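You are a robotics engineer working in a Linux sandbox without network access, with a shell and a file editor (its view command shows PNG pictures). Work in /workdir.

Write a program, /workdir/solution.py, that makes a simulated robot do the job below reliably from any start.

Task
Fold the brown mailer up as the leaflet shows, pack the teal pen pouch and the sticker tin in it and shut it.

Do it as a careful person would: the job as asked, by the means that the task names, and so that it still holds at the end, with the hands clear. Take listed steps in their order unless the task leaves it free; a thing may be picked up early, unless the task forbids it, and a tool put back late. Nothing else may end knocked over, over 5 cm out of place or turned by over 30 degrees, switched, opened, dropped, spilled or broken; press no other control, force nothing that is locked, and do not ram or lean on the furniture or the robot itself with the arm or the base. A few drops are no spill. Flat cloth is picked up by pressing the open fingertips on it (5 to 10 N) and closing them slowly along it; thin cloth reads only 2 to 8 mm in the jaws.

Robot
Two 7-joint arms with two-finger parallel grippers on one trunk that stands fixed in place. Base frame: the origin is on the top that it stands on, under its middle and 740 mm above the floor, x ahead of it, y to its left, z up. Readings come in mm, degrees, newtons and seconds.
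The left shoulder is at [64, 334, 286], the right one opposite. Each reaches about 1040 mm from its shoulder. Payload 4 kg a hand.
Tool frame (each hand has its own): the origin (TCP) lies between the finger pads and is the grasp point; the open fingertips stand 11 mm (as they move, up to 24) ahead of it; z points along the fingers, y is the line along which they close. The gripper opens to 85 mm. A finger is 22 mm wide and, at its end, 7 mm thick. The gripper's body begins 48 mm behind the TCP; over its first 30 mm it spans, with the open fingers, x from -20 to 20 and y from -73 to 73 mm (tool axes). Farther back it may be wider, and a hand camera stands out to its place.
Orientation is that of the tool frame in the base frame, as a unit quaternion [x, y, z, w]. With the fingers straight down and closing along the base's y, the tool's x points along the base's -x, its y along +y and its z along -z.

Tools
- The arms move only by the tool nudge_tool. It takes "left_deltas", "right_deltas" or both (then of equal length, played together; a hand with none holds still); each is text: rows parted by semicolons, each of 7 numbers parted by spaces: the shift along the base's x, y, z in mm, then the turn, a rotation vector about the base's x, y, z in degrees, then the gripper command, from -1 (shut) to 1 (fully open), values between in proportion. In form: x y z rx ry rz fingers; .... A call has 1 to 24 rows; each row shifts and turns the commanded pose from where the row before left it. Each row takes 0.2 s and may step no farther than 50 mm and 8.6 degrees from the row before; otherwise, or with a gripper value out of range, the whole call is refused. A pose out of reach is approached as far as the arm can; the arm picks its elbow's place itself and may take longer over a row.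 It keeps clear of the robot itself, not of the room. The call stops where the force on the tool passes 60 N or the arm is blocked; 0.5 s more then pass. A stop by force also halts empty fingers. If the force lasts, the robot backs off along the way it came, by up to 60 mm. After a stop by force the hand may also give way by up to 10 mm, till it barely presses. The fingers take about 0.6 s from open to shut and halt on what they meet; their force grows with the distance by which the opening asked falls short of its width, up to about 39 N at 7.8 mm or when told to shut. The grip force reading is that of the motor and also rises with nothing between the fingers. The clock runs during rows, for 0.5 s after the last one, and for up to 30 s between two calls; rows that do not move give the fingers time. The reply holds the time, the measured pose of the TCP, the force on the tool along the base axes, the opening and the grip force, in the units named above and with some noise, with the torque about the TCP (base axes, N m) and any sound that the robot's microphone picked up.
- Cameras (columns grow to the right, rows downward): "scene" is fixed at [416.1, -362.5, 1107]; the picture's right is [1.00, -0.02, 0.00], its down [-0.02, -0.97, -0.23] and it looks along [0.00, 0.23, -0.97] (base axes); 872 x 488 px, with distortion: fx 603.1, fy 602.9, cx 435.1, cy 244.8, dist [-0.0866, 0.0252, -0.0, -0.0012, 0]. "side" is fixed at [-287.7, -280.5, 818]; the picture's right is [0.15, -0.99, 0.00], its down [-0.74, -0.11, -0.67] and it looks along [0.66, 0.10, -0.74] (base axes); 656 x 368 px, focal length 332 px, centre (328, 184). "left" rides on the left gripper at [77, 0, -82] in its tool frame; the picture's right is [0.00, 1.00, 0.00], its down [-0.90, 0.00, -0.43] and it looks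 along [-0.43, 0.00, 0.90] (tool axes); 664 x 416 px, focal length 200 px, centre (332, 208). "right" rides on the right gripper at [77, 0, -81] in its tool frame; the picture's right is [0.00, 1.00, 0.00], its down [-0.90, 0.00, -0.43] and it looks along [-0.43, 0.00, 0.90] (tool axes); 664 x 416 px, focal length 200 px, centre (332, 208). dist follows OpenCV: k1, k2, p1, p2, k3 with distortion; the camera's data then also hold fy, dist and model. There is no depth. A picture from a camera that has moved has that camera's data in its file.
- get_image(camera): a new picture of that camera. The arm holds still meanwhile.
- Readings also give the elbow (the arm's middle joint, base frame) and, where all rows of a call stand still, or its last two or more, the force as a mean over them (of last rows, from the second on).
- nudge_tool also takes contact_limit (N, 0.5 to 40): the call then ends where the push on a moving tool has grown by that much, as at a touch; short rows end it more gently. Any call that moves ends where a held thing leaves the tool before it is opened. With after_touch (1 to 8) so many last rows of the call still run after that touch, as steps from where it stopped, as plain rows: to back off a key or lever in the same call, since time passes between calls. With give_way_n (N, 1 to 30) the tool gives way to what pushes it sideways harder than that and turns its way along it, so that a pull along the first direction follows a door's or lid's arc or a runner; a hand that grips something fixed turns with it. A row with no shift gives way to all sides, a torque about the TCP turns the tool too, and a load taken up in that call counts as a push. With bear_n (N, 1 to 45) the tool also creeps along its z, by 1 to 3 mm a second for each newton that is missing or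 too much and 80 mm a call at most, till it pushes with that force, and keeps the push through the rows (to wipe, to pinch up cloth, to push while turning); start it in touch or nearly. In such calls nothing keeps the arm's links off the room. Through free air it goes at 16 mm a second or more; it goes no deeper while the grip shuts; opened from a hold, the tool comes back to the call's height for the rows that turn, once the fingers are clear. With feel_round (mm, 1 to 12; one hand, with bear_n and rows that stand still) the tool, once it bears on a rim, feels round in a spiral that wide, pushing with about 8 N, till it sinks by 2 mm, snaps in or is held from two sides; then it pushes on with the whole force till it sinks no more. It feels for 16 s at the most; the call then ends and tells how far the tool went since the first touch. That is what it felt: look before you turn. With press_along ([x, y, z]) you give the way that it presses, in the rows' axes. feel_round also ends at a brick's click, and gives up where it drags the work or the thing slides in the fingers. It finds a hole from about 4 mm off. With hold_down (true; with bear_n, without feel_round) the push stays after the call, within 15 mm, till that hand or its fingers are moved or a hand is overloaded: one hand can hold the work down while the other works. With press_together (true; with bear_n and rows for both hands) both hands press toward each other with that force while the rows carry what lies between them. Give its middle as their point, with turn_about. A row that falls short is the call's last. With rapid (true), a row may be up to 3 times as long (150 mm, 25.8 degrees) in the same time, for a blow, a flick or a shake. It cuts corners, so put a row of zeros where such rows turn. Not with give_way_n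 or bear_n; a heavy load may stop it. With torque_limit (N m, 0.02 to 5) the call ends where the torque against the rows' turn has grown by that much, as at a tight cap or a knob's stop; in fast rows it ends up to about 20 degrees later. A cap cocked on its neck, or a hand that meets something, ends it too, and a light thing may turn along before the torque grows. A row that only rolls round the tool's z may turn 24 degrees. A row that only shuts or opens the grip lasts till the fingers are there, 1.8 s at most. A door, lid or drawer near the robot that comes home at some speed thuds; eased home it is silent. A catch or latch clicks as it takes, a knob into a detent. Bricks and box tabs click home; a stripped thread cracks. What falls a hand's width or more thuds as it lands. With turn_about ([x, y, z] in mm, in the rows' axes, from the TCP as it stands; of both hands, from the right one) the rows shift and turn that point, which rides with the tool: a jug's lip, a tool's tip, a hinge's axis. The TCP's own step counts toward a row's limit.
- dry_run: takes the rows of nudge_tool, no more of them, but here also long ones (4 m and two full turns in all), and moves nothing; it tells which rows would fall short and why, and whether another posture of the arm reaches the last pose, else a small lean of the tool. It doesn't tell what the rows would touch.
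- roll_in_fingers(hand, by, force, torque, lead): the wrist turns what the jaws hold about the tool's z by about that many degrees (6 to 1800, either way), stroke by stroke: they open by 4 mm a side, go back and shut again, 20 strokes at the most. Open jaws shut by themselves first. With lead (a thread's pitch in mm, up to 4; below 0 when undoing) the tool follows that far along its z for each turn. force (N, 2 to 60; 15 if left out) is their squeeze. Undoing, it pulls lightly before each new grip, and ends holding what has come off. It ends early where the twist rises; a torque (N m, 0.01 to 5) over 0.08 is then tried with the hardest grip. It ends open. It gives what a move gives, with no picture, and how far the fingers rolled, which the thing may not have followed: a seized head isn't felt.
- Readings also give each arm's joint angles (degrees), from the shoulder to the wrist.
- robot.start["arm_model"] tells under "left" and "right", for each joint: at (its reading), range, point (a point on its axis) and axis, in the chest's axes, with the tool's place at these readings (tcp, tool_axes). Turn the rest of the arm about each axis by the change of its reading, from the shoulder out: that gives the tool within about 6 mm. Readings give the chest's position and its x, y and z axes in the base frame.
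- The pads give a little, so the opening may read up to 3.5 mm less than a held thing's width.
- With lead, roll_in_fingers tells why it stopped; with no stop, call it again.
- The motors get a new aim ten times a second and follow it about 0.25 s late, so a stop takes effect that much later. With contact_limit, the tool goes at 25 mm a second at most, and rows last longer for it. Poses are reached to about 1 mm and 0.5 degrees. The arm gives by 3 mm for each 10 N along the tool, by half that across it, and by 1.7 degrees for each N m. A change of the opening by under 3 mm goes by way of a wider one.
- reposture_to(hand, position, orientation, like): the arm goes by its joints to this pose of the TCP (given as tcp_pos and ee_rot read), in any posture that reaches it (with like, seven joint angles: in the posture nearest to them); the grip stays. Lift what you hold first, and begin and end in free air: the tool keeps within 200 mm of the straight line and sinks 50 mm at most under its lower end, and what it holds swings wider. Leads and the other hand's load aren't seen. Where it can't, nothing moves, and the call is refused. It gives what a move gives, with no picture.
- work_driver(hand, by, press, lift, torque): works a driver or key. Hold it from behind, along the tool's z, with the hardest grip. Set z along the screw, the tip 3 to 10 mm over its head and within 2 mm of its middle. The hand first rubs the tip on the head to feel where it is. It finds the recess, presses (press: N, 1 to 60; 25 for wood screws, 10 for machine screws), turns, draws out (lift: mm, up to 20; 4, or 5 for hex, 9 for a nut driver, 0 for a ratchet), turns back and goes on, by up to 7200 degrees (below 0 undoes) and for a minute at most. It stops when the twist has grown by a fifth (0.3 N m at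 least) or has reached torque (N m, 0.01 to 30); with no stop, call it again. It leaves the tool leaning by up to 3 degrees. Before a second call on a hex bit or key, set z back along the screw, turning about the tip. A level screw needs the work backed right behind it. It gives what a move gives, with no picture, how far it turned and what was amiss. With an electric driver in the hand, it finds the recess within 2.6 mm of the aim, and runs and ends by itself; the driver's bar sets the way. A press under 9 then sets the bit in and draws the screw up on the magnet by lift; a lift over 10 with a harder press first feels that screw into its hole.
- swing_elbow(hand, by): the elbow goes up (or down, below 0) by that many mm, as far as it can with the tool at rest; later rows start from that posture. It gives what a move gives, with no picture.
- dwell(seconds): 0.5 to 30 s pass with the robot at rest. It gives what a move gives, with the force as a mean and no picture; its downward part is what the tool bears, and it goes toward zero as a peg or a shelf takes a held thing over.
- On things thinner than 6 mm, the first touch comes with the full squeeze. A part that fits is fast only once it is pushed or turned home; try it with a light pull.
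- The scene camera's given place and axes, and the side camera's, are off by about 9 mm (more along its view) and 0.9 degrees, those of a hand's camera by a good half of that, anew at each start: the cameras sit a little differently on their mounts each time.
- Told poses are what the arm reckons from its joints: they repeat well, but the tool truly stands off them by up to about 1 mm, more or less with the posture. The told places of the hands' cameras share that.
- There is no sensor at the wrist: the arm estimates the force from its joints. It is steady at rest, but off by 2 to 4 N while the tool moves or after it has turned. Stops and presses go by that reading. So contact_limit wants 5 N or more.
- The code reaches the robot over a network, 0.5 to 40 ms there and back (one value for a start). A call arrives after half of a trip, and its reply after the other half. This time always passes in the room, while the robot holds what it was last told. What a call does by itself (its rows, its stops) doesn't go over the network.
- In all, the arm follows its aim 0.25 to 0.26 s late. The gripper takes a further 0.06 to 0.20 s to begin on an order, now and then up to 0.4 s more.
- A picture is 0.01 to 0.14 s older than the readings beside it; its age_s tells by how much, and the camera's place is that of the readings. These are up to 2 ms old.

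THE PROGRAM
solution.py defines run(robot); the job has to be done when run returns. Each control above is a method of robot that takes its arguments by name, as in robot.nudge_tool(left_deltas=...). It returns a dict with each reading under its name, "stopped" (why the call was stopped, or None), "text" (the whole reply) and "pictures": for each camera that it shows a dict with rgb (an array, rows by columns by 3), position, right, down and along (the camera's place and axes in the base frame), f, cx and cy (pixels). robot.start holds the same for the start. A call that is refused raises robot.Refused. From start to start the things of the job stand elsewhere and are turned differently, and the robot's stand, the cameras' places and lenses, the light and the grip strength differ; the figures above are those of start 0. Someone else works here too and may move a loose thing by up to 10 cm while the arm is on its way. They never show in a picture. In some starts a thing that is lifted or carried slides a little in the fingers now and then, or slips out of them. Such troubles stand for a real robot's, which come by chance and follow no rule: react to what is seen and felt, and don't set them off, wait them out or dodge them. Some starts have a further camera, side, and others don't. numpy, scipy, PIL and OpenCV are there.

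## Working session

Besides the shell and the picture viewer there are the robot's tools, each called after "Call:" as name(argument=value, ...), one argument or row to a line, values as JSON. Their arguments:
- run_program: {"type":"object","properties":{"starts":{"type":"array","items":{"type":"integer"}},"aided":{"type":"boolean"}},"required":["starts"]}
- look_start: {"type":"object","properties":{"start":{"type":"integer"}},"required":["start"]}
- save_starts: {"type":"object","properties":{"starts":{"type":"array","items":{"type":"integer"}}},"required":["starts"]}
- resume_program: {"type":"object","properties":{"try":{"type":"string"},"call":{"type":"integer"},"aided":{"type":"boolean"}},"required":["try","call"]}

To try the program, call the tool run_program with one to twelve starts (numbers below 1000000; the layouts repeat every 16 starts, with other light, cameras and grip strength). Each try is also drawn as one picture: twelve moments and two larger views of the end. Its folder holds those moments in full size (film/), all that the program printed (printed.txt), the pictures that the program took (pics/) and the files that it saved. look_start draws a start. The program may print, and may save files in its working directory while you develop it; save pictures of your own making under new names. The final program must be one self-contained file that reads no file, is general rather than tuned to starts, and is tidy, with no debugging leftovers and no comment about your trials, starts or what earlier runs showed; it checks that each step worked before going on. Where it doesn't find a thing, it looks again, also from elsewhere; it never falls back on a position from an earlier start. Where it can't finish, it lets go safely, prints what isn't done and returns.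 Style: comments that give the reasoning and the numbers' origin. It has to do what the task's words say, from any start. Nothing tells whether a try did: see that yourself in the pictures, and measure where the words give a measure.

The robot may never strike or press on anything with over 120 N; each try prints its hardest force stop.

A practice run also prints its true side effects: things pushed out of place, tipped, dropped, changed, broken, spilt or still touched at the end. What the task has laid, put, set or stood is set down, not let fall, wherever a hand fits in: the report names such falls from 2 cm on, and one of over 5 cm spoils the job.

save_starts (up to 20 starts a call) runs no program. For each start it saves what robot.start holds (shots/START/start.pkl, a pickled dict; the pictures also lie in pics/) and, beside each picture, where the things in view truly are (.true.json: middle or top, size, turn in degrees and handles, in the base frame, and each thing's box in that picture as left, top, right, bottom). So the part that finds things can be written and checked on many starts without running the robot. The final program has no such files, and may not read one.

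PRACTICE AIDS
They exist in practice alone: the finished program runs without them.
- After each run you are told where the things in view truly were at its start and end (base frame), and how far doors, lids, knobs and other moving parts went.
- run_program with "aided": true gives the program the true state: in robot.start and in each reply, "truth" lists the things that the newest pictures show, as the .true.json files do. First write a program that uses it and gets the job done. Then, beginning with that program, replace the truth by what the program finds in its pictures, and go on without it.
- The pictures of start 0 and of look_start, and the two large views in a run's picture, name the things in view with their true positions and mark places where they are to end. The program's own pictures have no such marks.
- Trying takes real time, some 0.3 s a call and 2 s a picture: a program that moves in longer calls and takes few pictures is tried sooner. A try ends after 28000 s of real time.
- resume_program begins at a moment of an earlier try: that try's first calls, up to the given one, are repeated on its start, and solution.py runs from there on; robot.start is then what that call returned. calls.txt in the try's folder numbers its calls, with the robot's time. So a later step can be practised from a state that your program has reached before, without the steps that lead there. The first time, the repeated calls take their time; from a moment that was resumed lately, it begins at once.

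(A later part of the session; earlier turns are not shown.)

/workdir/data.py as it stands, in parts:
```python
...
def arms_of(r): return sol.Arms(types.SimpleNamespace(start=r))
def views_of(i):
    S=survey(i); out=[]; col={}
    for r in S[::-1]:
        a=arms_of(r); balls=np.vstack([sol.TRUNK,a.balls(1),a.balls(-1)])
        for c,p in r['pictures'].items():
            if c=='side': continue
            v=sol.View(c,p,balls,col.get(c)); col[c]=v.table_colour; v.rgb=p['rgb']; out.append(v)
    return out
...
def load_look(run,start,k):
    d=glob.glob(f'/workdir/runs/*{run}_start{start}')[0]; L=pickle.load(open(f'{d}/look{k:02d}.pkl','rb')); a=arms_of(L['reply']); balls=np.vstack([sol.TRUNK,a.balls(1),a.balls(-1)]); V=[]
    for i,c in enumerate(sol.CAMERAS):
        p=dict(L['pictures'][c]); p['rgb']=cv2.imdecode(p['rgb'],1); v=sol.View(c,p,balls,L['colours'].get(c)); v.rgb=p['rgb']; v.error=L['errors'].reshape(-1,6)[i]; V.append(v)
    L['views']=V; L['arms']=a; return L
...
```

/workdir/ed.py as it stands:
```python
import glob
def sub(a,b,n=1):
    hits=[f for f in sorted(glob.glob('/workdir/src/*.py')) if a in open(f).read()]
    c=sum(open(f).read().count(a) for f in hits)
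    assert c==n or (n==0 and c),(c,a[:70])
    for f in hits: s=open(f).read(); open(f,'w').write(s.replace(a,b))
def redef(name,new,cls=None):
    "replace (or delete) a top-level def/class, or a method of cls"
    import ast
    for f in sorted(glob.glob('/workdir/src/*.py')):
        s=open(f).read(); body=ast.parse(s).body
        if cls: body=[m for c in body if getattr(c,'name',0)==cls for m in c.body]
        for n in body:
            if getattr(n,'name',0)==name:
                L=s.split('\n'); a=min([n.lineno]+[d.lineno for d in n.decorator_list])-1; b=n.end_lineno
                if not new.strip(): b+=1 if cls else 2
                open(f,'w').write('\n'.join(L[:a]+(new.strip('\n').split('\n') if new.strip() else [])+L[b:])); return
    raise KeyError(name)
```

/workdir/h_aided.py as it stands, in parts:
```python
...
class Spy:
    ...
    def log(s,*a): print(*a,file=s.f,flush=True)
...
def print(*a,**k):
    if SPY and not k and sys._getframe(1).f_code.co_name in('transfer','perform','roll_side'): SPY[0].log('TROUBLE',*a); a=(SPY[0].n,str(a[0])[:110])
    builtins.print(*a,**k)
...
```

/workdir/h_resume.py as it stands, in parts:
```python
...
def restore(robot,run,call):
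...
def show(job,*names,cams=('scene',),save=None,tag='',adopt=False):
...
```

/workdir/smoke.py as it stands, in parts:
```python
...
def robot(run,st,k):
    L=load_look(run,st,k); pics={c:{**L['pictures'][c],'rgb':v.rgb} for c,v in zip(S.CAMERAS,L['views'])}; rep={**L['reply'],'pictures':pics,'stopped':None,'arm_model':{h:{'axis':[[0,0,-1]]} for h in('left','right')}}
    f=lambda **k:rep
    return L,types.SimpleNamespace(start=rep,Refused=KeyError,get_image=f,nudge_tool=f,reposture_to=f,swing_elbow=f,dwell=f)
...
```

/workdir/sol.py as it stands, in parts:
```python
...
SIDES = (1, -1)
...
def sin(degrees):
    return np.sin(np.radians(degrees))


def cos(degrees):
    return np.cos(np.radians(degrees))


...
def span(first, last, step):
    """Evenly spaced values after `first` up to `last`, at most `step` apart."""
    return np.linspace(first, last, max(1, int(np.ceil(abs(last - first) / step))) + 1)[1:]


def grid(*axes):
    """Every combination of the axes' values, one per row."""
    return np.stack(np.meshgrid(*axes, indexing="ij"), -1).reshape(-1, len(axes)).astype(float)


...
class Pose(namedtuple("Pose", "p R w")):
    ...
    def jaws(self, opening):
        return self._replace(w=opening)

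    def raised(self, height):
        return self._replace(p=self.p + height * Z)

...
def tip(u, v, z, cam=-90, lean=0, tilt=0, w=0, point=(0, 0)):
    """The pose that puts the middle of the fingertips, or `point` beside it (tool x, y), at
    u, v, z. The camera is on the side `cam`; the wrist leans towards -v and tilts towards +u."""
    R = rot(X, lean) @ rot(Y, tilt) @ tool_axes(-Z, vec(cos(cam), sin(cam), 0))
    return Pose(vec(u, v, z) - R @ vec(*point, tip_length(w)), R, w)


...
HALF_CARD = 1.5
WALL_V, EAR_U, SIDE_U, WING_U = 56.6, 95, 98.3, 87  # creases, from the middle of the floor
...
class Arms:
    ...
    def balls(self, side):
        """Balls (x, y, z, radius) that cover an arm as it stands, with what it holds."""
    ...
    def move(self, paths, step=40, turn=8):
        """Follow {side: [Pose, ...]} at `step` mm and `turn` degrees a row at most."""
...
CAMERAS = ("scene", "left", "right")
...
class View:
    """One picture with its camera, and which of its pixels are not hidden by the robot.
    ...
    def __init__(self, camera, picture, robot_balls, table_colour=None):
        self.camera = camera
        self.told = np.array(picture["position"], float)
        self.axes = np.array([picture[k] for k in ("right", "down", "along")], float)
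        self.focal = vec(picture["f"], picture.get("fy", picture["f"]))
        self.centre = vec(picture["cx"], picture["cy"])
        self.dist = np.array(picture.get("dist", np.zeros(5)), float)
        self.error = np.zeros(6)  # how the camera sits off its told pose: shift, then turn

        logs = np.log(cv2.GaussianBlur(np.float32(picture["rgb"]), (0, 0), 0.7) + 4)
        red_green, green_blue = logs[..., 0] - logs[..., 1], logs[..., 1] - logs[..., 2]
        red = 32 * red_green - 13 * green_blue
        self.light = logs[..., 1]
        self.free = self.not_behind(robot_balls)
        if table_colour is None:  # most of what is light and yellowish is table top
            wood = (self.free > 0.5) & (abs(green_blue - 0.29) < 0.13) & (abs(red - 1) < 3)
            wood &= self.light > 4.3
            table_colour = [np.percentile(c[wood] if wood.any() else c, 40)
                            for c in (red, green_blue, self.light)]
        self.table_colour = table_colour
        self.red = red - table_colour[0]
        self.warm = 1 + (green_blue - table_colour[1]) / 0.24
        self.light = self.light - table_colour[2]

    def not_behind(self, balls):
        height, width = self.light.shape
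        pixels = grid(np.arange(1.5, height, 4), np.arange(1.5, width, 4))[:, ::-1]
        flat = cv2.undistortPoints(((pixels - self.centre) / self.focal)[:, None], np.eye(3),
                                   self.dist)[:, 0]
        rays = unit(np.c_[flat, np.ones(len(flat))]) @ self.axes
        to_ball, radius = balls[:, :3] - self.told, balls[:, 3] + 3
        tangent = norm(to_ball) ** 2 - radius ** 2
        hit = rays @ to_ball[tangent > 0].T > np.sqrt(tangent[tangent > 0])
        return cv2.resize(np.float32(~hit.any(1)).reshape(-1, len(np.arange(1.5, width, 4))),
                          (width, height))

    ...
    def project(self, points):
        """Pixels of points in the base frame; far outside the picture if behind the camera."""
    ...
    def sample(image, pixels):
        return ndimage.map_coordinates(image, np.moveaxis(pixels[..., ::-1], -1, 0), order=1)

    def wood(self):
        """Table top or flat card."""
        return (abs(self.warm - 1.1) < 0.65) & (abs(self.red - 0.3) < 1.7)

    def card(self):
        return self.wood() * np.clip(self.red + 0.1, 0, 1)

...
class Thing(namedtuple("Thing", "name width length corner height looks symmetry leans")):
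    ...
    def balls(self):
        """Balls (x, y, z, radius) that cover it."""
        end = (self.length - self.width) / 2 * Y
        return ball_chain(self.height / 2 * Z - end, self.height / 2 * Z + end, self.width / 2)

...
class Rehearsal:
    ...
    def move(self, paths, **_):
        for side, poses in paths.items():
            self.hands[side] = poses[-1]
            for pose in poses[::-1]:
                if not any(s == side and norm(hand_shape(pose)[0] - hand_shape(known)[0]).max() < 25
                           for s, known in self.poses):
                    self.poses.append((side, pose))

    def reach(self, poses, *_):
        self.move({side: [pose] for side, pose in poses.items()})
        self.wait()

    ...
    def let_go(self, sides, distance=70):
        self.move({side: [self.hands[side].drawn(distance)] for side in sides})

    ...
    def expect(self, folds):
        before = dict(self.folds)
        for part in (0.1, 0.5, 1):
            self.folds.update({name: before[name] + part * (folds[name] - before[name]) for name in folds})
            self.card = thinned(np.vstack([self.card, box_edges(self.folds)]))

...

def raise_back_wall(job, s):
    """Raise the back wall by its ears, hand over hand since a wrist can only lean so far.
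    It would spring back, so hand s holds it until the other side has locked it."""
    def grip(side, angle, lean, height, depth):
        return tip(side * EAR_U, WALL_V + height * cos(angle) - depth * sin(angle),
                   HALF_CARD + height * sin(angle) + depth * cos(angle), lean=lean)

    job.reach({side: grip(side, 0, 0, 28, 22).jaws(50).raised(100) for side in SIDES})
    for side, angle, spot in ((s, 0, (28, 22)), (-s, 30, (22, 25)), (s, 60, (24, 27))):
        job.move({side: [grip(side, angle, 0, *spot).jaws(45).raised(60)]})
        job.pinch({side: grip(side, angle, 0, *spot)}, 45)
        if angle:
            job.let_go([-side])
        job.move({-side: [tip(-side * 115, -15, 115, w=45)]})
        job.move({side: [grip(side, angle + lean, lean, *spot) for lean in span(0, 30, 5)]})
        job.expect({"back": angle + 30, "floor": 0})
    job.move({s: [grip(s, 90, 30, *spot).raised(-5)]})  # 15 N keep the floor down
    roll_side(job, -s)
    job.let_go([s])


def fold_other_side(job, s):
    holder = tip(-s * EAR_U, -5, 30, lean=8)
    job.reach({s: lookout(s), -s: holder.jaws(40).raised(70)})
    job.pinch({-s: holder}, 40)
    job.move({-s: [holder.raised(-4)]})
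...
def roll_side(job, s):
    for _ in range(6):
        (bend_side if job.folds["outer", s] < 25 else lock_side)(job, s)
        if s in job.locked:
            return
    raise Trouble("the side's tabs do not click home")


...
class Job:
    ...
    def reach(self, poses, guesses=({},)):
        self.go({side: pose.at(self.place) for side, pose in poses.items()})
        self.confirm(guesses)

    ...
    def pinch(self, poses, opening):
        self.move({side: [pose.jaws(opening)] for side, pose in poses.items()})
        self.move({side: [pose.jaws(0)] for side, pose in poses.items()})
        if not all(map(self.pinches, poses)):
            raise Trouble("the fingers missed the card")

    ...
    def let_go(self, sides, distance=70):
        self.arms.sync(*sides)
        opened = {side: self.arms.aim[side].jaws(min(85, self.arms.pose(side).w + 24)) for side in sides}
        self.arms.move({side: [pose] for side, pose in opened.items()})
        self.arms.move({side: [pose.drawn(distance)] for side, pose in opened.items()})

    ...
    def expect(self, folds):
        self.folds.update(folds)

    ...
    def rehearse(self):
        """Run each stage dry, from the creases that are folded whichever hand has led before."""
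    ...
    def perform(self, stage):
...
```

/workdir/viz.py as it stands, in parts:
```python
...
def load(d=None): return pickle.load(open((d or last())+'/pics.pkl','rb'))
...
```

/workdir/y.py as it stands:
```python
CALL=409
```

```bash
cd /workdir && cat > q.py <<'E'
import pickle,glob
for d in sorted(glob.glob('runs/052_*')+glob.glob('runs/040_*')):
    out=[]
    for f in sorted(glob.glob(d+'/look*.pkl')):
        L=pickle.load(open(f,'rb')); r=L['reply']
        if L['stage']=='raise the back wall' and min(r['left_width'],r['right_width'])<5 and max(r['left_width'],r['right_width'])<5:
            out=[r['left_width'],r['left_grip_force'],r['right_width'],r['right_grip_force'],r['left_torque'],r['right_torque'],L['T'].get('back wall',{}).get('now')]; break
    print(d,out)
E
python3 q.py; W=125 ./lg 052 212 156 200
```

```text
runs/040_start1 [2.8, 22.0, 0.0, 23.1, [-0.61, -0.51, 0.05], [-0.09, 0.72, -0.24], 86.7]
runs/040_start109 [2.9, 36.5, 0.0, 29.6, [-0.25, -0.19, 0.2], [-0.23, 0.26, 0.05], 89.2]
runs/040_start11 [2.9, 18.2, 0.0, 18.9, [0.44, 1.13, -0.77], [-0.32, 0.02, -0.02], 87.1]
runs/040_start111 [0.0, 23.9, 2.9, 24.7, [0.16, -0.19, -0.28], [0.09, 0.55, 0.16], 89.1]
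runs/040_start14 []
runs/040_start2 [0.0, 17.8, 2.8, 16.6, [0.42, 1.09, -0.04], [0.45, -0.32, 0.48], 44.6]
runs/040_start5 [2.8, 24.0, 0.0, 15.5, [-0.15, -0.37, 0.16], [0.07, -0.13, 0.16], 89.1]
runs/040_start6 [0.0, 25.1, 2.8, 27.1, [0.57, -0.28, 0.11], [0.33, 0.67, -0.01], 88.8]
runs/040_start8 [0.0, 30.6, 3.2, 32.0, [-0.27, -0.84, 0.1], [0.77, 0.61, -0.06], 89.5]
runs/040_start9 [2.8, 23.6, 0.0, 23.2, [0.09, -0.44, -0.3], [-0.62, -0.28, 0.31], 89.2]
runs/052_start208 [3.2, 25.2, 0.0, 21.4, [-0.46, -0.29, -0.3], [0.25, 0.15, 0.09], 89.2]
runs/052_start211 [0.0, 31.4, 2.8, 34.1, [-1.17, 0.05, 0.08], [-0.16, 0.25, 0.25], 89.4]
runs/052_start212 [0.0, 16.4, 2.7, 17.8, [0.55, -0.07, 0.24], [-0.08, 0.83, 0.03], 78.3]
runs/052_start215 [0.0, 26.8, 2.8, 32.8, [-0.53, -0.67, -0.01], [1.23, -0.42, -0.41], 89.4]
runs/052_start216 [0.0, 30.4, 2.9, 33.4, [-0.57, -0.38, -0.06], [-0.08, -0.14, 0.14], 89.0]
runs/052_start217 [2.7, 26.0, 0.0, 23.6, [-0.65, -0.68, 0.19], [0.42, -0.79, -0.04], 88.8]
runs/052_start218 [2.8, 16.5, 0.0, 10.5, [-0.06, -0.06, 0.23], [0.34, -0.26, -0.03], 4.7]
runs/052_start219 [2.9, 21.6, 0.0, 21.9, [-0.14, 0.19, 0.24], [-0.02, 0.17, -0.13], 89.4]
runs/052_start220 [0.0, 20.6, 2.9, 33.9, [0.63, -0.72, -0.01], [-0.09, 0.36, 0.42], 89.5]
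runs/052_start222 []
156 303s raise_back_wall>let_go l*[94 11 95] F[-2 -3 0] w27 r[-95 45 36] F[-0 -6 1] w3
157 304s perform>raise_back_wall l*[114 -14 115] F[-3 -3 1] w45 r[-95 45 35] F[1 -6 1] w3
158 306s perform>raise_back_wall l[115 -14 115] F[-3 -4 1] w45 r*[-95 30 29] F[-2 -4 12] w3
159 306s perform>raise_back_wall l[115 -14 115] F[-4 -3 1] w45 r*[-95 30 29] F[-4 -5 21] w3
160 311s travel>go_to l*[249 -3 100] F[-3 -2 2] w0 r[-95 29 29] F[-2 -5 20] w3
LOOK 20 [327  77  80] moved 6 err [-1.4 -0.7 -0.3] back=78(84) be-=90(88)
164 312s lift_flap>sweep l*[249 7 0] F[-2 -2 1] w0 r[-94 36 28] F[-2 -6 20] w3
165 314s lift_flap>sweep l*[241 6 0] F[10 -2 3] w0 r[-95 36 28] F[-3 -6 20] w3
166 316s lift_flap>sweep l*[209 -1 53] F[2 -3 3] w0 r[-97 36 28] F[-7 -7 19] w3
167 318s bend_side>lift_flap l*[248 -3 76] F[-3 -1 -1] w0 r[-97 36 28] F[-7 -7 19] w3
LOOK 21 [328  74  79] moved 6 err [-0.8 -0.2 -0. ] i+=15(13)
171 320s lift_flap>sweep l*[249 7 -0] F[-3 -3 2] w0 r[-94 36 28] F[-7 -7 19] w3
172 321s lift_flap>sweep l*[238 5 -0] F[7 -2 4] w0 r[-94 36 27] F[-7 -7 19] w3
173 323s lift_flap>sweep l*[203 0 51] F[-0 -2 1] w0 r[-94 36 27] F[-7 -5 19] w3
174 329s roll_side>bend_side l*[61 1 43] F[-3 -4 3] w0 r[-93 36 27] F[-5 -6 16] w3
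175 331s roll_side>bend_side l*[180 -5 154] F[-2 -2 -0] w85 r[-93 36 27] F[-5 -6 17] w3
LOOK 22 [333  70  76] moved 12 err [-1.2 -1.5 -0.2] t+=24(46) i+=47(20) be-=94(90)
179 336s roll_side>lock_side l*[188 -5 57] F[-2 -3 2] w46 r[-91 36 27] F[-5 -6 16] w3
180 338s roll_side>lock_side l*[81 -6 59] F[1 -4 2] w47 r[-91 36 27] F[-3 -5 16] w3
181 342s roll_side>lock_side l*[78 -5 38] F[1 -4 4] w47 r[-91 36 27] F[-3 -6 15] w3
182 343s lock_side>draw l*[80 -4 31] F[-0 -3 2] w43 r[-91 36 27] F[-3 -7 17] w3
183 344s lock_side>draw l*[82 -5 25] F[-2 -3 3] w40 r[-91 36 27] F[-3 -7 17] w3
184 346s lock_side>draw l*[86 -4 17] F[-2 -2 1] w31 r[-92 36 27] F[-3 -7 2] w3 | stopped: stopped in row 1 (left hand): the h
185 347s lock_side>draw l*[86 -5 18] F[1 -1 3] w32 r*[-91 36 27] F[-4 -7 16] w3
186 348s lock_side>draw l*[87 -6 13] F[-2 -2 2] w30 r[-91 36 27] F[-1 -6 2] w3 | stopped: stopped in row 1 (left hand): the h
187 349s lock_side>draw l*[89 -5 12] F[1 -4 3] w28 r*[-91 36 26] F[-2 -6 15] w3
188 350s lock_side>draw l*[89 -4 13] F[-2 -3 2] w27 r[-91 36 26] F[-2 -6 15] w3
189 352s lock_side>draw l*[93 -5 14] F[1 -3 0] w19 r[-91 36 26] F[-2 -6 14] w3
190 353s lock_side>draw l*[95 -5 15] F[2 -3 0] w14 r[-91 35 27] F[-3 -6 15] w3
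191 354s roll_side>lock_side l*[97 -5 14] F[1 -3 -0] w9 r[-91 35 26] F[-3 -6 14] w3
192 356s roll_side>lock_side l*[97 -5 13] F[-1 -3 3] w11 r[-91 35 26] F[-3 -6 15] w3
193 356s roll_side>lock_side l*[95 -5 12] F[-2 -2 2] w36 r[-91 35 26] F[-3 -6 14] w3
194 358s roll_side>lock_side l*[96 -4 78] F[-2 -2 1] w36 r[-91 35 26] F[-2 -5 14] w3
195 358s lock_side>press l*[94 -5 78] F[-2 -2 1] w0 r[-91 35 26] F[-2 -6 14] w3
196 360s lock_side>press l*[89 -5 69] F[-6 8 41] w0 r[-91 35 26] F[-2 -6 14] w3
197 362s roll_side>lock_side l*[94 -5 140] F[-1 -2 0] w0 r[-91 35 26] F[-2 -6 14] w3
LOOK 23 [331  72  76] moved 3 err [-1.5 -1.3 -0.4] tilt 1 2.0 t+=28(50) i+=72(59)
```

```bash
cd /workdir && cat > q.py <<'E'
from data import *
rows=[]
for st in (222,217):
    L=load_look('052',st,1)
    print([np.round(v.table_colour,2) for v in L['views']])
    rows.append(np.hstack([cv2.resize(v.rgb,(560,330)) for v in L['views']]))
    rows.append(np.hstack([cv2.resize(np.uint8(np.dstack([255*v.card(),np.clip(v.red*60+100,0,255),255*v.wood()])),(560,330)) for v in L['views']]))
cv2.imwrite('v/a.png',np.vstack(rows)[...,::-1])
E
python3 q.py; ls runs/052_start222 runs/052_start222/pics
```

```text
[array([3.3, 0.3, 5.1], dtype=float32), array([0. , 0.3, 5.1], dtype=float32), array([-0.9,  0.2,  4.8], dtype=float32)]
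[array([-0.1,  0.2,  5. ], dtype=float32), array([1.8, 0.2, 5. ], dtype=float32), array([1.3, 0.2, 4.9], dtype=float32)]
runs/052_start222:
calls.txt
film
film.png
log.txt
look01.pkl
look02.pkl
pics
printed.txt
solution.py

runs/052_start222/pics:
000_left.json
000_left.png
000_right.json
000_right.png
000_scene.json
000_scene.png
000_side.json
000_side.png
005_scene.json
005_scene.png
006_left.json
006_left.png
007_right.json
007_right.png
010_scene.json
010_scene.png
011_left.json
011_left.png
012_right.json
012_right.png
```

View /workdir/v/a.png

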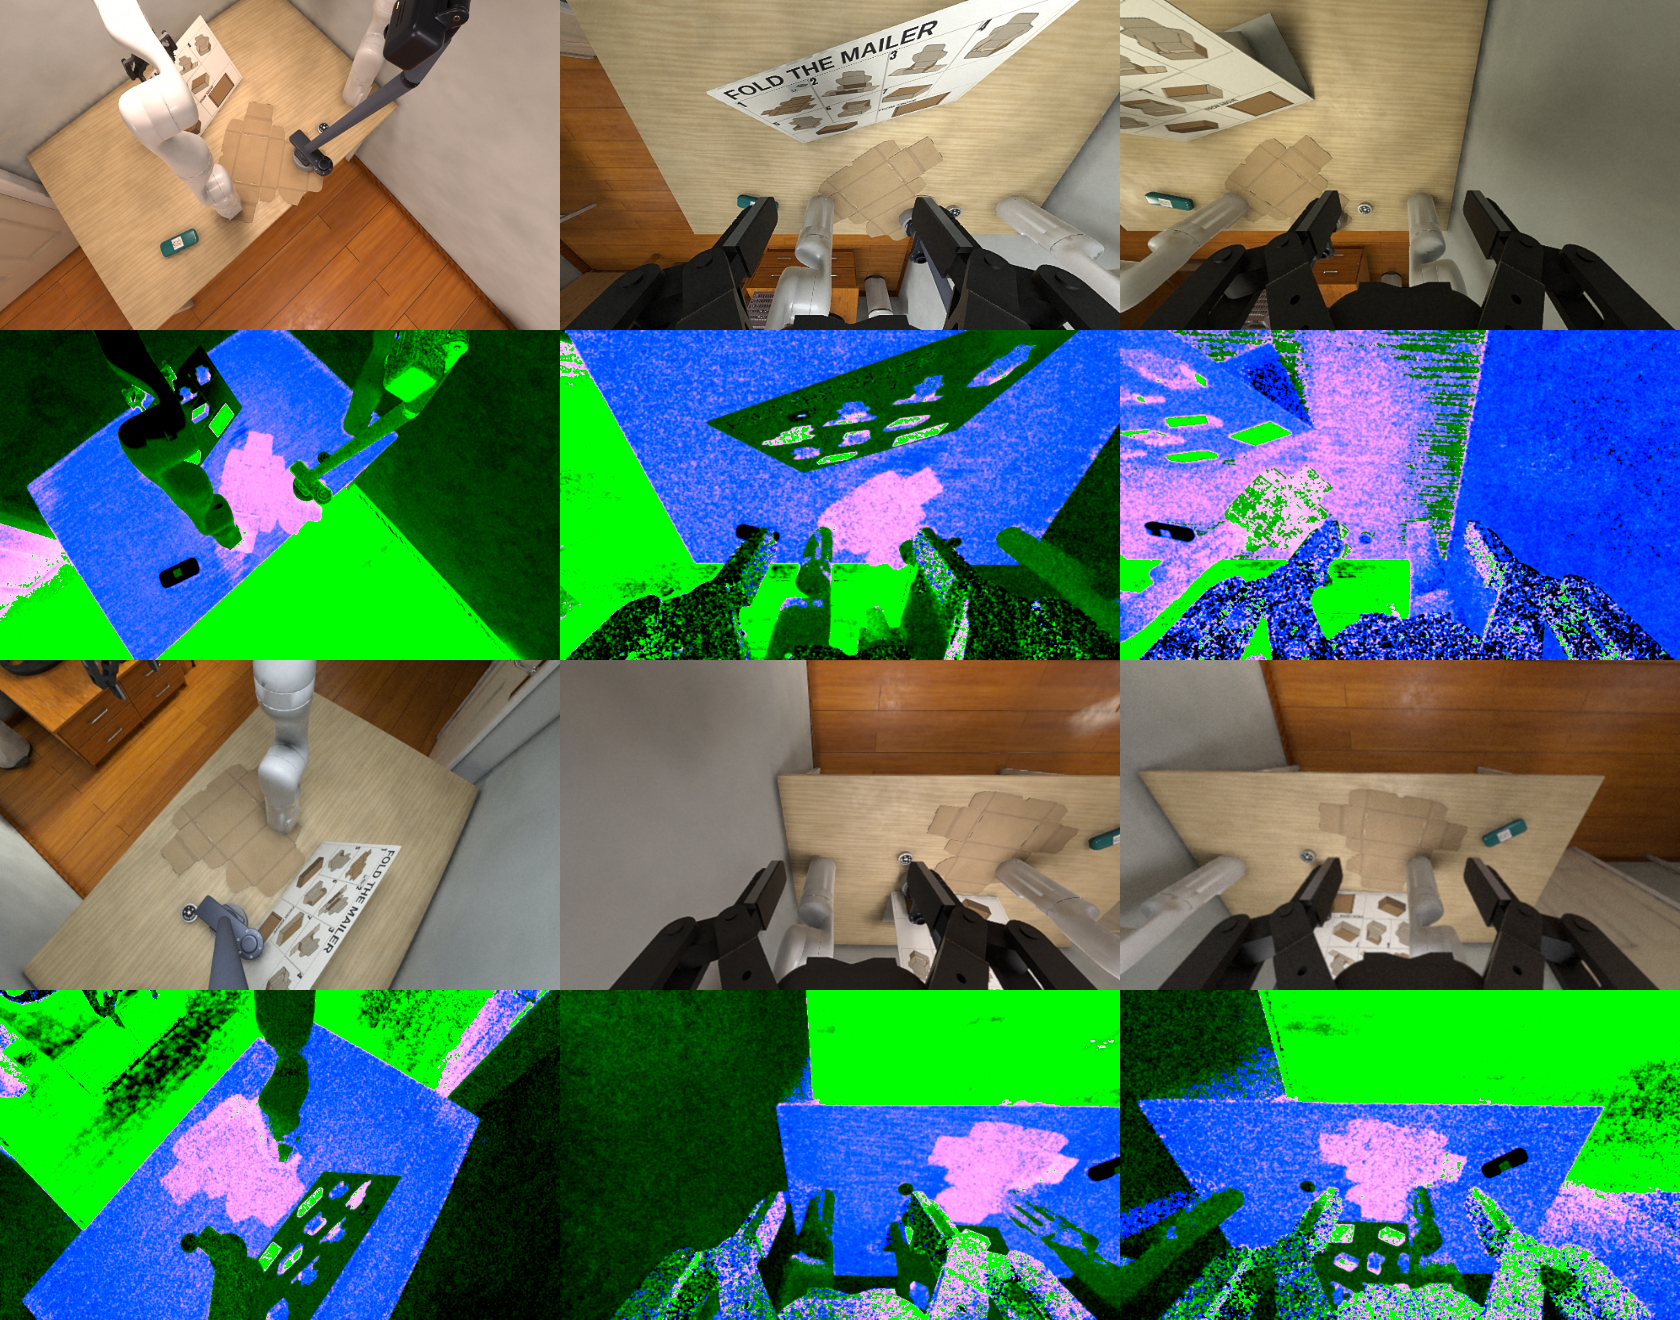

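```bash
cd /workdir && cat > e.py <<'E'
from ed import *
sub('''        if table_colour is None:  # most of what is light and yellowish is table top
            wood = (self.free > 0.5) & (abs(green_blue - 0.29) < 0.13) & (abs(red - 1) < 3)
            wood &= self.light > 4.3
            table_colour = [np.percentile(c[wood] if wood.any() else c, 40)
                            for c in (red, green_blue, self.light)]
''','''        if table_colour is None:
            table_colour = self.commonest_colour(np.dstack([red, green_blue, self.light]))
''')
sub('''    def not_behind(self, balls):''','''    def commonest_colour(self, colours):
        """The table's colour under this camera's cast. Wood and card are the commonest sight
        around the robot's feet, and of all that looks like them most is wood."""
        def alike(a, b):
            return (abs(a - b) < (2.5, 0.08, 0.6)).all(-1)

        pixels = self.project(grid(np.arange(-60, 400, 20), np.arange(-400, 401, 20), [0]))
        column, row = pixels[self.sample(self.free, pixels) > 0.99].astype(int).T
        near = colours[row, column] if len(row) else colours[::20, ::20].reshape(-1, 3)
        yellowish = np.clip(near[:, 1], 0.01, 0.25)  # decides against the leaflet
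        rough = near[np.argmax(alike(near, near[:, None]).sum(1) * yellowish)]
        return np.percentile(colours[alike(colours, rough)], 40, axis=0)

    def not_behind(self, balls):''')
E
python3 e.py && ./mk h_aided.py && cat > q.py <<'E'
from data import *
import re
np.set_printoptions(precision=2)
for d in sorted(glob.glob('runs/0*/look01.pkl')):
    L=pickle.load(open(d,'rb'))
    if 'survey' not in L.get('by',''): continue
    a=arms_of(L['reply']); balls=np.vstack([sol.TRUNK,a.balls(1),a.balls(-1)]); o=[]
    for c in sol.CAMERAS:
        p=dict(L['pictures'][c]); p['rgb']=cv2.imdecode(p['rgb'],1); v=sol.View(c,p,balls); dd=v.table_colour-L['colours'][c]
        if (abs(dd)>(0.1,0.015,0.06)).any(): o.append((c,v.table_colour,dd))
    if o: print(d[5:-11],o)
for i in range(16):
    try: V=views_of(i)
    except Exception as e: print(i,e); continue
    print(i,[tuple(np.round(v.table_colour,2).tolist()) for v in V[:3]])
E
python3 q.py
```

```text
031_start12 [('right', array([0.8 , 0.35, 4.95], dtype=float32), array([-0.01,  0.02,  0.06], dtype=float32))]
032_start12 [('right', array([0.8 , 0.35, 4.94], dtype=float32), array([-0.01,  0.02,  0.06], dtype=float32))]
036_start12 [('right', array([0.8 , 0.35, 4.94], dtype=float32), array([-0.01,  0.02,  0.06], dtype=float32))]
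038_start110 [('scene', array([2.5 , 0.35, 5.22], dtype=float32), array([-0.  ,  0.03,  0.07], dtype=float32)), ('right', array([0.29, 0.32, 5.23], dtype=float32), array([0.61, 0.1 , 0.21], dtype=float32))]
039_start2 [('right', array([2.64, 0.35, 5.13], dtype=float32), array([0.15, 0.02, 0.07], dtype=float32))]
040_start2 [('right', array([2.65, 0.35, 5.13], dtype=float32), array([0.15, 0.02, 0.06], dtype=float32))]
052_start216 [('right', array([-0.43,  0.25,  5.41], dtype=float32), array([-0.91, -0.  ,  0.06], dtype=float32))]
052_start218 [('scene', array([0.22, 0.32, 5.  ], dtype=float32), array([-0.06,  0.02,  0.01], dtype=float32)), ('right', array([1.45, 0.34, 4.96], dtype=float32), array([-0.07,  0.04,  0.11], dtype=float32))]
052_start222 [('right', array([-0.36,  0.34,  4.98], dtype=float32), array([0.56, 0.14, 0.17], dtype=float32))]
0 [(0.5199999809265137, 0.28999999165534973, 5.039999961853027), (0.949999988079071, 0.3100000023841858, 5.139999866485596), (-1.0299999713897705, 0.2800000011920929, 5.139999866485596)]
1 [(0.9200000166893005, 0.2199999988079071, 4.989999771118164), (1.1200000047683716, 0.2199999988079071, 5.03000020980835), (0.8999999761581421, 0.2199999988079071, 5.260000228881836)]
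2 [(0.47999998927116394, 0.3199999928474426, 5.059999942779541), (2.740000009536743, 0.3499999940395355, 5.0), (0.4000000059604645, 0.30000001192092896, 5.139999866485596)]
3 [(0.3700000047683716, 0.20999999344348907, 5.010000228881836), (0.8299999833106995, 0.23999999463558197, 5.139999866485596), (-0.6200000047683716, 0.20999999344348907, 5.25)]
4 [(1.649999976158142, 0.2800000011920929, 4.960000038146973), (-0.3199999928474426, 0.25, 5.070000171661377), (0.3700000047683716, 0.25, 5.059999942779541)]
5 [(-0.9900000095367432, 0.25999999046325684, 5.130000114440918), (0.15000000596046448, 0.3100000023841858, 5.179999828338623), (0.05999999865889549, 0.2800000011920929, 5.239999771118164)]
6 [(0.33000001311302185, 0.27000001072883606, 5.050000190734863), (0.05999999865889549, 0.23000000417232513, 5.110000133514404), (0.7900000214576721, 0.28999999165534973, 5.119999885559082)]
7 [(-0.8700000047683716, 0.25, 4.809999942779541), (1.2799999713897705, 0.25999999046325684, 4.940000057220459), (0.3400000035762787, 0.27000001072883606, 5.070000171661377)]
8 [(1.5499999523162842, 0.2800000011920929, 4.96999979019165), (1.1299999952316284, 0.25999999046325684, 4.920000076293945), (1.2899999618530273, 0.27000001072883606, 5.110000133514404)]
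9 [(1.309999942779541, 0.27000001072883606, 5.0), (1.6799999475479126, 0.33000001311302185, 5.010000228881836), (1.190000057220459, 0.25999999046325684, 5.070000171661377)]
10 [(0.9100000262260437, 0.2199999988079071, 4.920000076293945), (-0.23999999463558197, 0.20999999344348907, 5.099999904632568), (1.25, 0.23000000417232513, 4.940000057220459)]
11 [(0.6700000166893005, 0.25, 4.989999771118164), (0.38999998569488525, 0.23999999463558197, 5.019999980926514), (0.8399999737739563, 0.23999999463558197, 5.099999904632568)]
12 [(1.649999976158142, 0.3700000047683716, 4.809999942779541), (0.800000011920929, 0.3499999940395355, 4.920000076293945), (0.6399999856948853, 0.3400000035762787, 5.070000171661377)]
13 [(0.1899999976158142, 0.27000001072883606, 4.980000019073486), (1.399999976158142, 0.27000001072883606, 5.010000228881836), (-0.23000000417232513, 0.25, 5.079999923706055)]
14 [(0.6700000166893005, 0.25999999046325684, 5.059999942779541), (0.20999999344348907, 0.23999999463558197, 5.230000019073486), (0.7699999809265137, 0.27000001072883606, 4.989999771118164)]
15 [(1.2200000286102295, 0.2800000011920929, 5.139999866485596), (0.07999999821186066, 0.23999999463558197, 5.179999828338623), (2.2799999713897705, 0.3100000023841858, 5.170000076293945)]
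```

```bash
cd /workdir && cat >> data.py <<'E'
def fresh_views(run,st,k=1,col=None):
    d=glob.glob(f'/workdir/runs/*{run}_start{st}')[0]; L=pickle.load(open(f'{d}/look{k:02d}.pkl','rb')); a=arms_of(L['reply']); balls=np.vstack([sol.TRUNK,a.balls(1),a.balls(-1)]); V=[]
    for c in sol.CAMERAS:
        p=dict(L['pictures'][c]); p['rgb']=cv2.imdecode(p['rgb'],1); v=sol.View(c,p,balls,col and col[c]); v.rgb=p['rgb']; V.append(v)
    return V
E
cat > q.py <<'E'
from data import *
rows=[]
for st in (222,216):
    V=fresh_views('052',st); print([(v.rgb[...,0]>252).mean() for v in V])
    if st==216: rows.append(np.hstack([cv2.resize(v.rgb,(500,300)) for v in V]))
    rows.append(np.hstack([cv2.resize(np.uint8(np.dstack([255*v.card(),np.clip(v.red*60+100,0,255),255*v.wood()])),(500,300)) for v in V]))
cv2.imwrite('v/a.png',np.vstack(rows)[...,::-1])
E
python3 q.py
```

```text
[np.float64(0.03550110918935178), np.float64(0.013489052363299352), np.float64(0.0)]
[np.float64(0.019958358399759363), np.float64(0.09534291010194625), np.float64(0.13515118164967563)]
```

View /workdir/v/a.png

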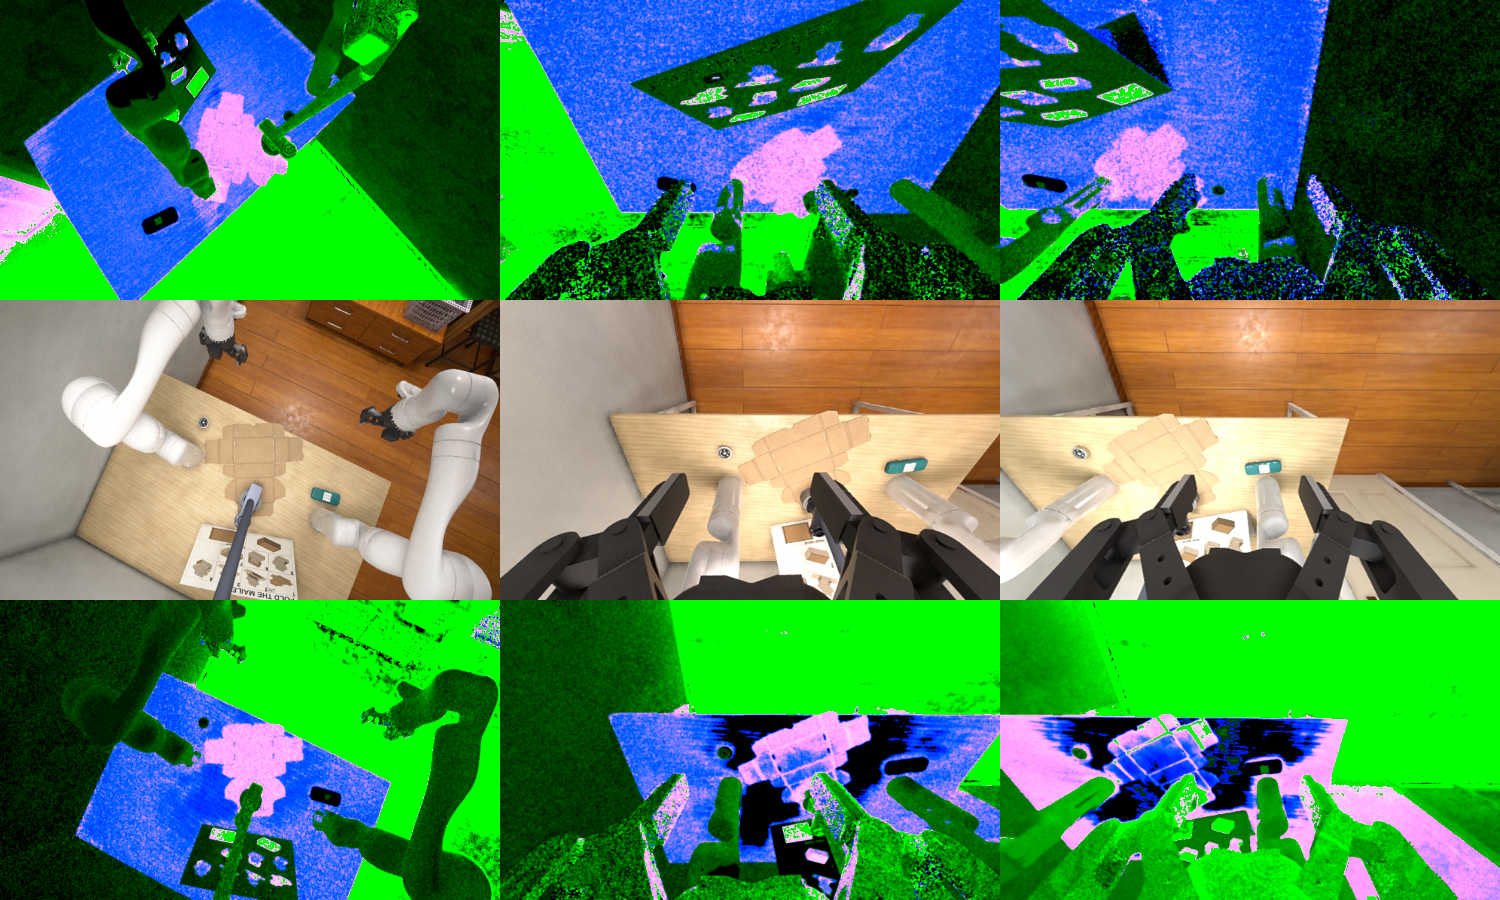

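```bash
cd /workdir && cat > e.py <<'E'
from ed import *
sub('''        if table_colour is None:
            table_colour = self.commonest_colour(np.dstack([red, green_blue, self.light]))
        self.table_colour = table_colour
        self.red = red - table_colour[0]
        self.warm = 1 + (green_blue - table_colour[1]) / 0.24
''','''        overexposed = logs[..., 0] > np.log(254)
        if table_colour is None:
            table_colour = self.commonest_colour(np.dstack([red, green_blue, self.light]),
                                                 self.free * ~overexposed)
        self.table_colour = table_colour
        self.warm = 1 + (green_blue - table_colour[1]) / 0.24
        self.red = red - table_colour[0]
        self.red[overexposed & (self.warm > 0.6) & (self.red < 0.35)] = 0.35  # card or table
''')
redef('commonest_colour','''
    def commonest_colour(self, colours, usable):
        """The table's colour under this camera's cast. Wood and card are the commonest yellowish
        sight around the robot's feet, and of all that looks like them most is wood."""
        def alike(a, b):
            return (abs(a - b) < (2.5, 0.08, 0.6)).all(-1)

        pixels = self.project(grid(np.arange(-200, 500, 25), np.arange(-500, 501, 25), [0]))
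        column, row = pixels[self.sample(usable, pixels) > 0.99].astype(int).T
        near = colours[row, column] if len(row) else colours[usable > 0.99][::300]
        yellowish = np.exp(-((near[:, 1] - 0.29) / 0.13) ** 2)
        rough = near[np.argmax(alike(near, near[:, None]).sum(1) * yellowish)]
        return np.percentile(colours[alike(colours, rough) & (usable > 0)], 40, axis=0)
''',cls='View')
redef('raise_back_wall','''
def raise_back_wall(job, s):
    """Raise the back wall by both ears, in three strokes since a wrist can only lean so far.
    An ear may pivot in a weak grip, so the hands also bear down, with 8 N each: then the box
    cannot slide away. The wall would spring back, so hand s holds it until a side has locked it."""
    def grip(side, angle, lean, height, depth):
        return tip(side * EAR_U, WALL_V + height * cos(angle) - depth * sin(angle),
                   HALF_CARD + height * sin(angle) + depth * cos(angle), lean=lean)

    job.reach({side: grip(side, 0, 0, 17, 22).jaws(45).raised(100) for side in SIDES})
    job.pinch({side: grip(side, 0, 0, 17, 22) for side in SIDES}, 45)
    for angle, spot in ((0, (17, 22)), (30, (17, 24)), (60, (24, 27))):
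        for side in (-s, s) if angle else ():
            job.let_go([side], 5)
            job.pinch({side: grip(side, angle, 0, *spot)}, 27)
            job.move({side: [grip(side, angle, 0, *spot).raised(-3)]})
        job.move({side: [grip(side, angle + lean, lean, *spot).raised(-min(3, (angle + lean) / 10))
                         for lean in span(0, 30, 5)] for side in SIDES})
        job.expect({"back": angle + 30, "floor": 0})
    job.move({s: [grip(s, 90, 30, *spot).raised(-5)]})  # 15 N keep the floor down
    job.let_go([-s])
    job.move({-s: [tip(-s * 115, -15, 115, w=27)]})
    roll_side(job, -s)
    job.let_go([s])
''')
E
python3 e.py && ./mk h_aided.py && python3 q.py; cat h_resume.py; ls runs/052_start218/state* runs/052_start212/state* runs/052_start216/state*; grep -n "=====" -B1 runs/052_start216/log.txt | grep -B1 raise | cut -c1-80
```

```text
[np.float64(0.03550110918935178), np.float64(0.013489052363299352), np.float64(0.0)]
[np.float64(0.019958358399759363), np.float64(0.09534291010194625), np.float64(0.13515118164967563)]


import glob,os
def restore(robot,run,call):
    "a Dev job in the state of an earlier try"
    spy=Spy(robot); spy.n=call; job=spy.job=Dev(spy); d='/workdir/runs/'+run
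    f=[f for f in sorted(glob.glob(d+'/state*.pkl')) if int(f[-7:-4])<=call][-1]
    n,vs,room,mounts,things,packed,left=pickle.load(open(f,'rb'))
    vars(job).update(vs); job.room=Room.__new__(Room); vars(job.room).update(room); vars(job.mounts).update(mounts)
    by={t.name:t for t in (POUCH,TIN)}; job.things={by[k]:v for k,v in things.items()}; job.packed=[by[k] for k in packed]; job.todo=STAGES[len(STAGES)-left:]
    job.locked={s for s in SIDES if job.folds['inner',s]==90}
    for s in SIDES:
        if job.arms.read(s,'width')<13: job.arms.aim[s]=job.arms.aim[s].jaws(0)
    return job
def show(job,*names,cams=('scene',),save=None,tag='',adopt=False):
    "print true creases"
    spy=job.robot; spy.T={}
    for c in cams:
        r=spy.get_image(camera=c)
        if save is not None: cv2.imwrite('x%s_%s.png'%(save,c),r['pictures'][c]['rgb'][...,::-1])
    T=spy.T
    if adopt:
        job.place=true_place(T); job.folds.update({k:T[n]['now'] for k,n in TN.items() if n in T})
    print(spy.n,tag,' '.join('%s=%s'%(short(k),'%.0f'%T[TN[k]]['now'] if TN[k] in T else '?') for k in names),open('log.txt').read().strip().split('\n')[-1].split(' ',3)[-1][:150])
def verbose(job,names,cams):
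    "print the true creases after every move"
    move=job.move
    def m(*a,**k): move(*a,**k); show(job,*names,cams=cams)
    job.move=m
def at(robot,RUN,CALL):
    job=restore(robot,RUN,CALL)
    import pickle
    L=[pickle.load(open(f,'rb')) for f in sorted(glob.glob('/workdir/runs/%s/look*.pkl'%RUN))]
    job.place=[l for l in L if l['n']>CALL][0]['place']
    return job
runs/052_start212/state006.pkl
runs/052_start212/state071.pkl
runs/052_start212/state094.pkl
runs/052_start212/state117.pkl
runs/052_start212/state134.pkl
runs/052_start212/state292.pkl
runs/052_start212/state315.pkl
runs/052_start216/state006.pkl
runs/052_start216/state044.pkl
runs/052_start216/state095.pkl
runs/052_start216/state131.pkl
runs/052_start216/state150.pkl
runs/052_start216/state229.pkl
runs/052_start216/state293.pkl
runs/052_start216/state341.pkl
runs/052_start216/state370.pkl
runs/052_start216/state389.pkl
runs/052_start216/state427.pkl
runs/052_start218/state006.pkl
runs/052_start218/state043.pkl
runs/052_start218/state066.pkl
runs/052_start218/state089.pkl
runs/052_start218/state108.pkl
runs/052_start218/state147.pkl
runs/052_start218/state198.pkl
118-LOOK 20 [287  79  90] moved 3 err [ 0.4 -0.9 -0.1] fe+=90(91) fe-=88(91)
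119:===== raise the back wall
```

View /workdir/v/a.png

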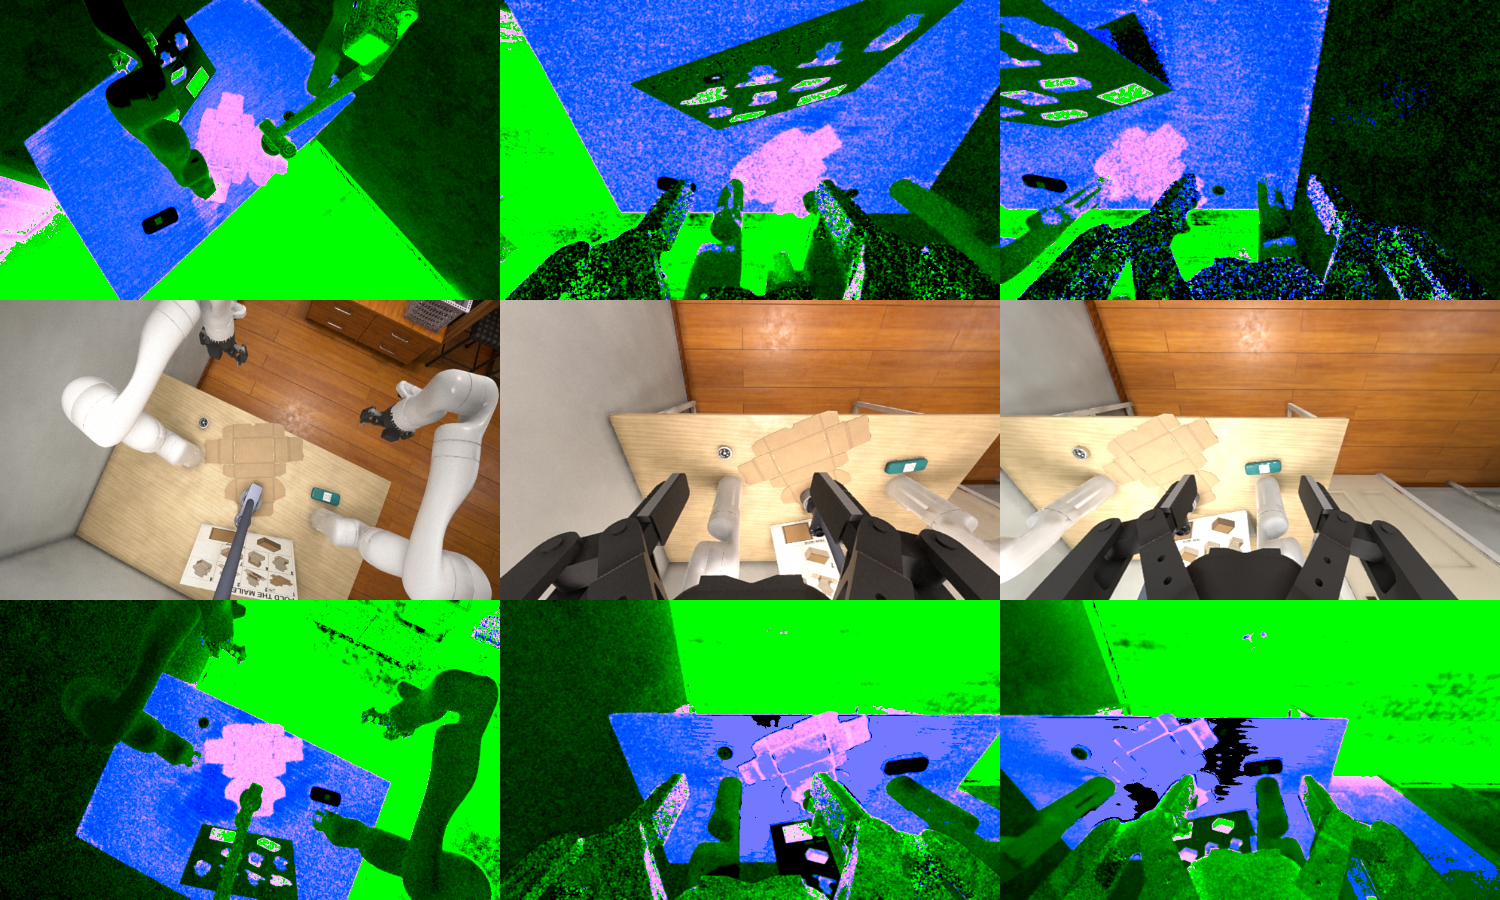

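```bash
cd /workdir && cat > x.py <<'E'

def run(robot):
    job=restore(robot,RUN,CALL); job.rehearse()
    ex=job.expect
    def e(f):
        ex(f)
        if 'back' in f: show(job,'back','lid',cams=CAMERAS)
    job.expect=e
    try:
        while job.todo and len(job.todo)>LEFT: job.perform(job.todo[0]); job.todo.pop(0)
        print('DONE')
    except Exception as e: print('FAIL',job.todo[0].name,repr(e)); job.robot.log(traceback.format_exc())
E
echo 'RUN,CALL,LEFT="052_start218",108,0' > y.py; ./mk h_aided.py h_resume.py x.py y.py
```

```text
(no output)
```

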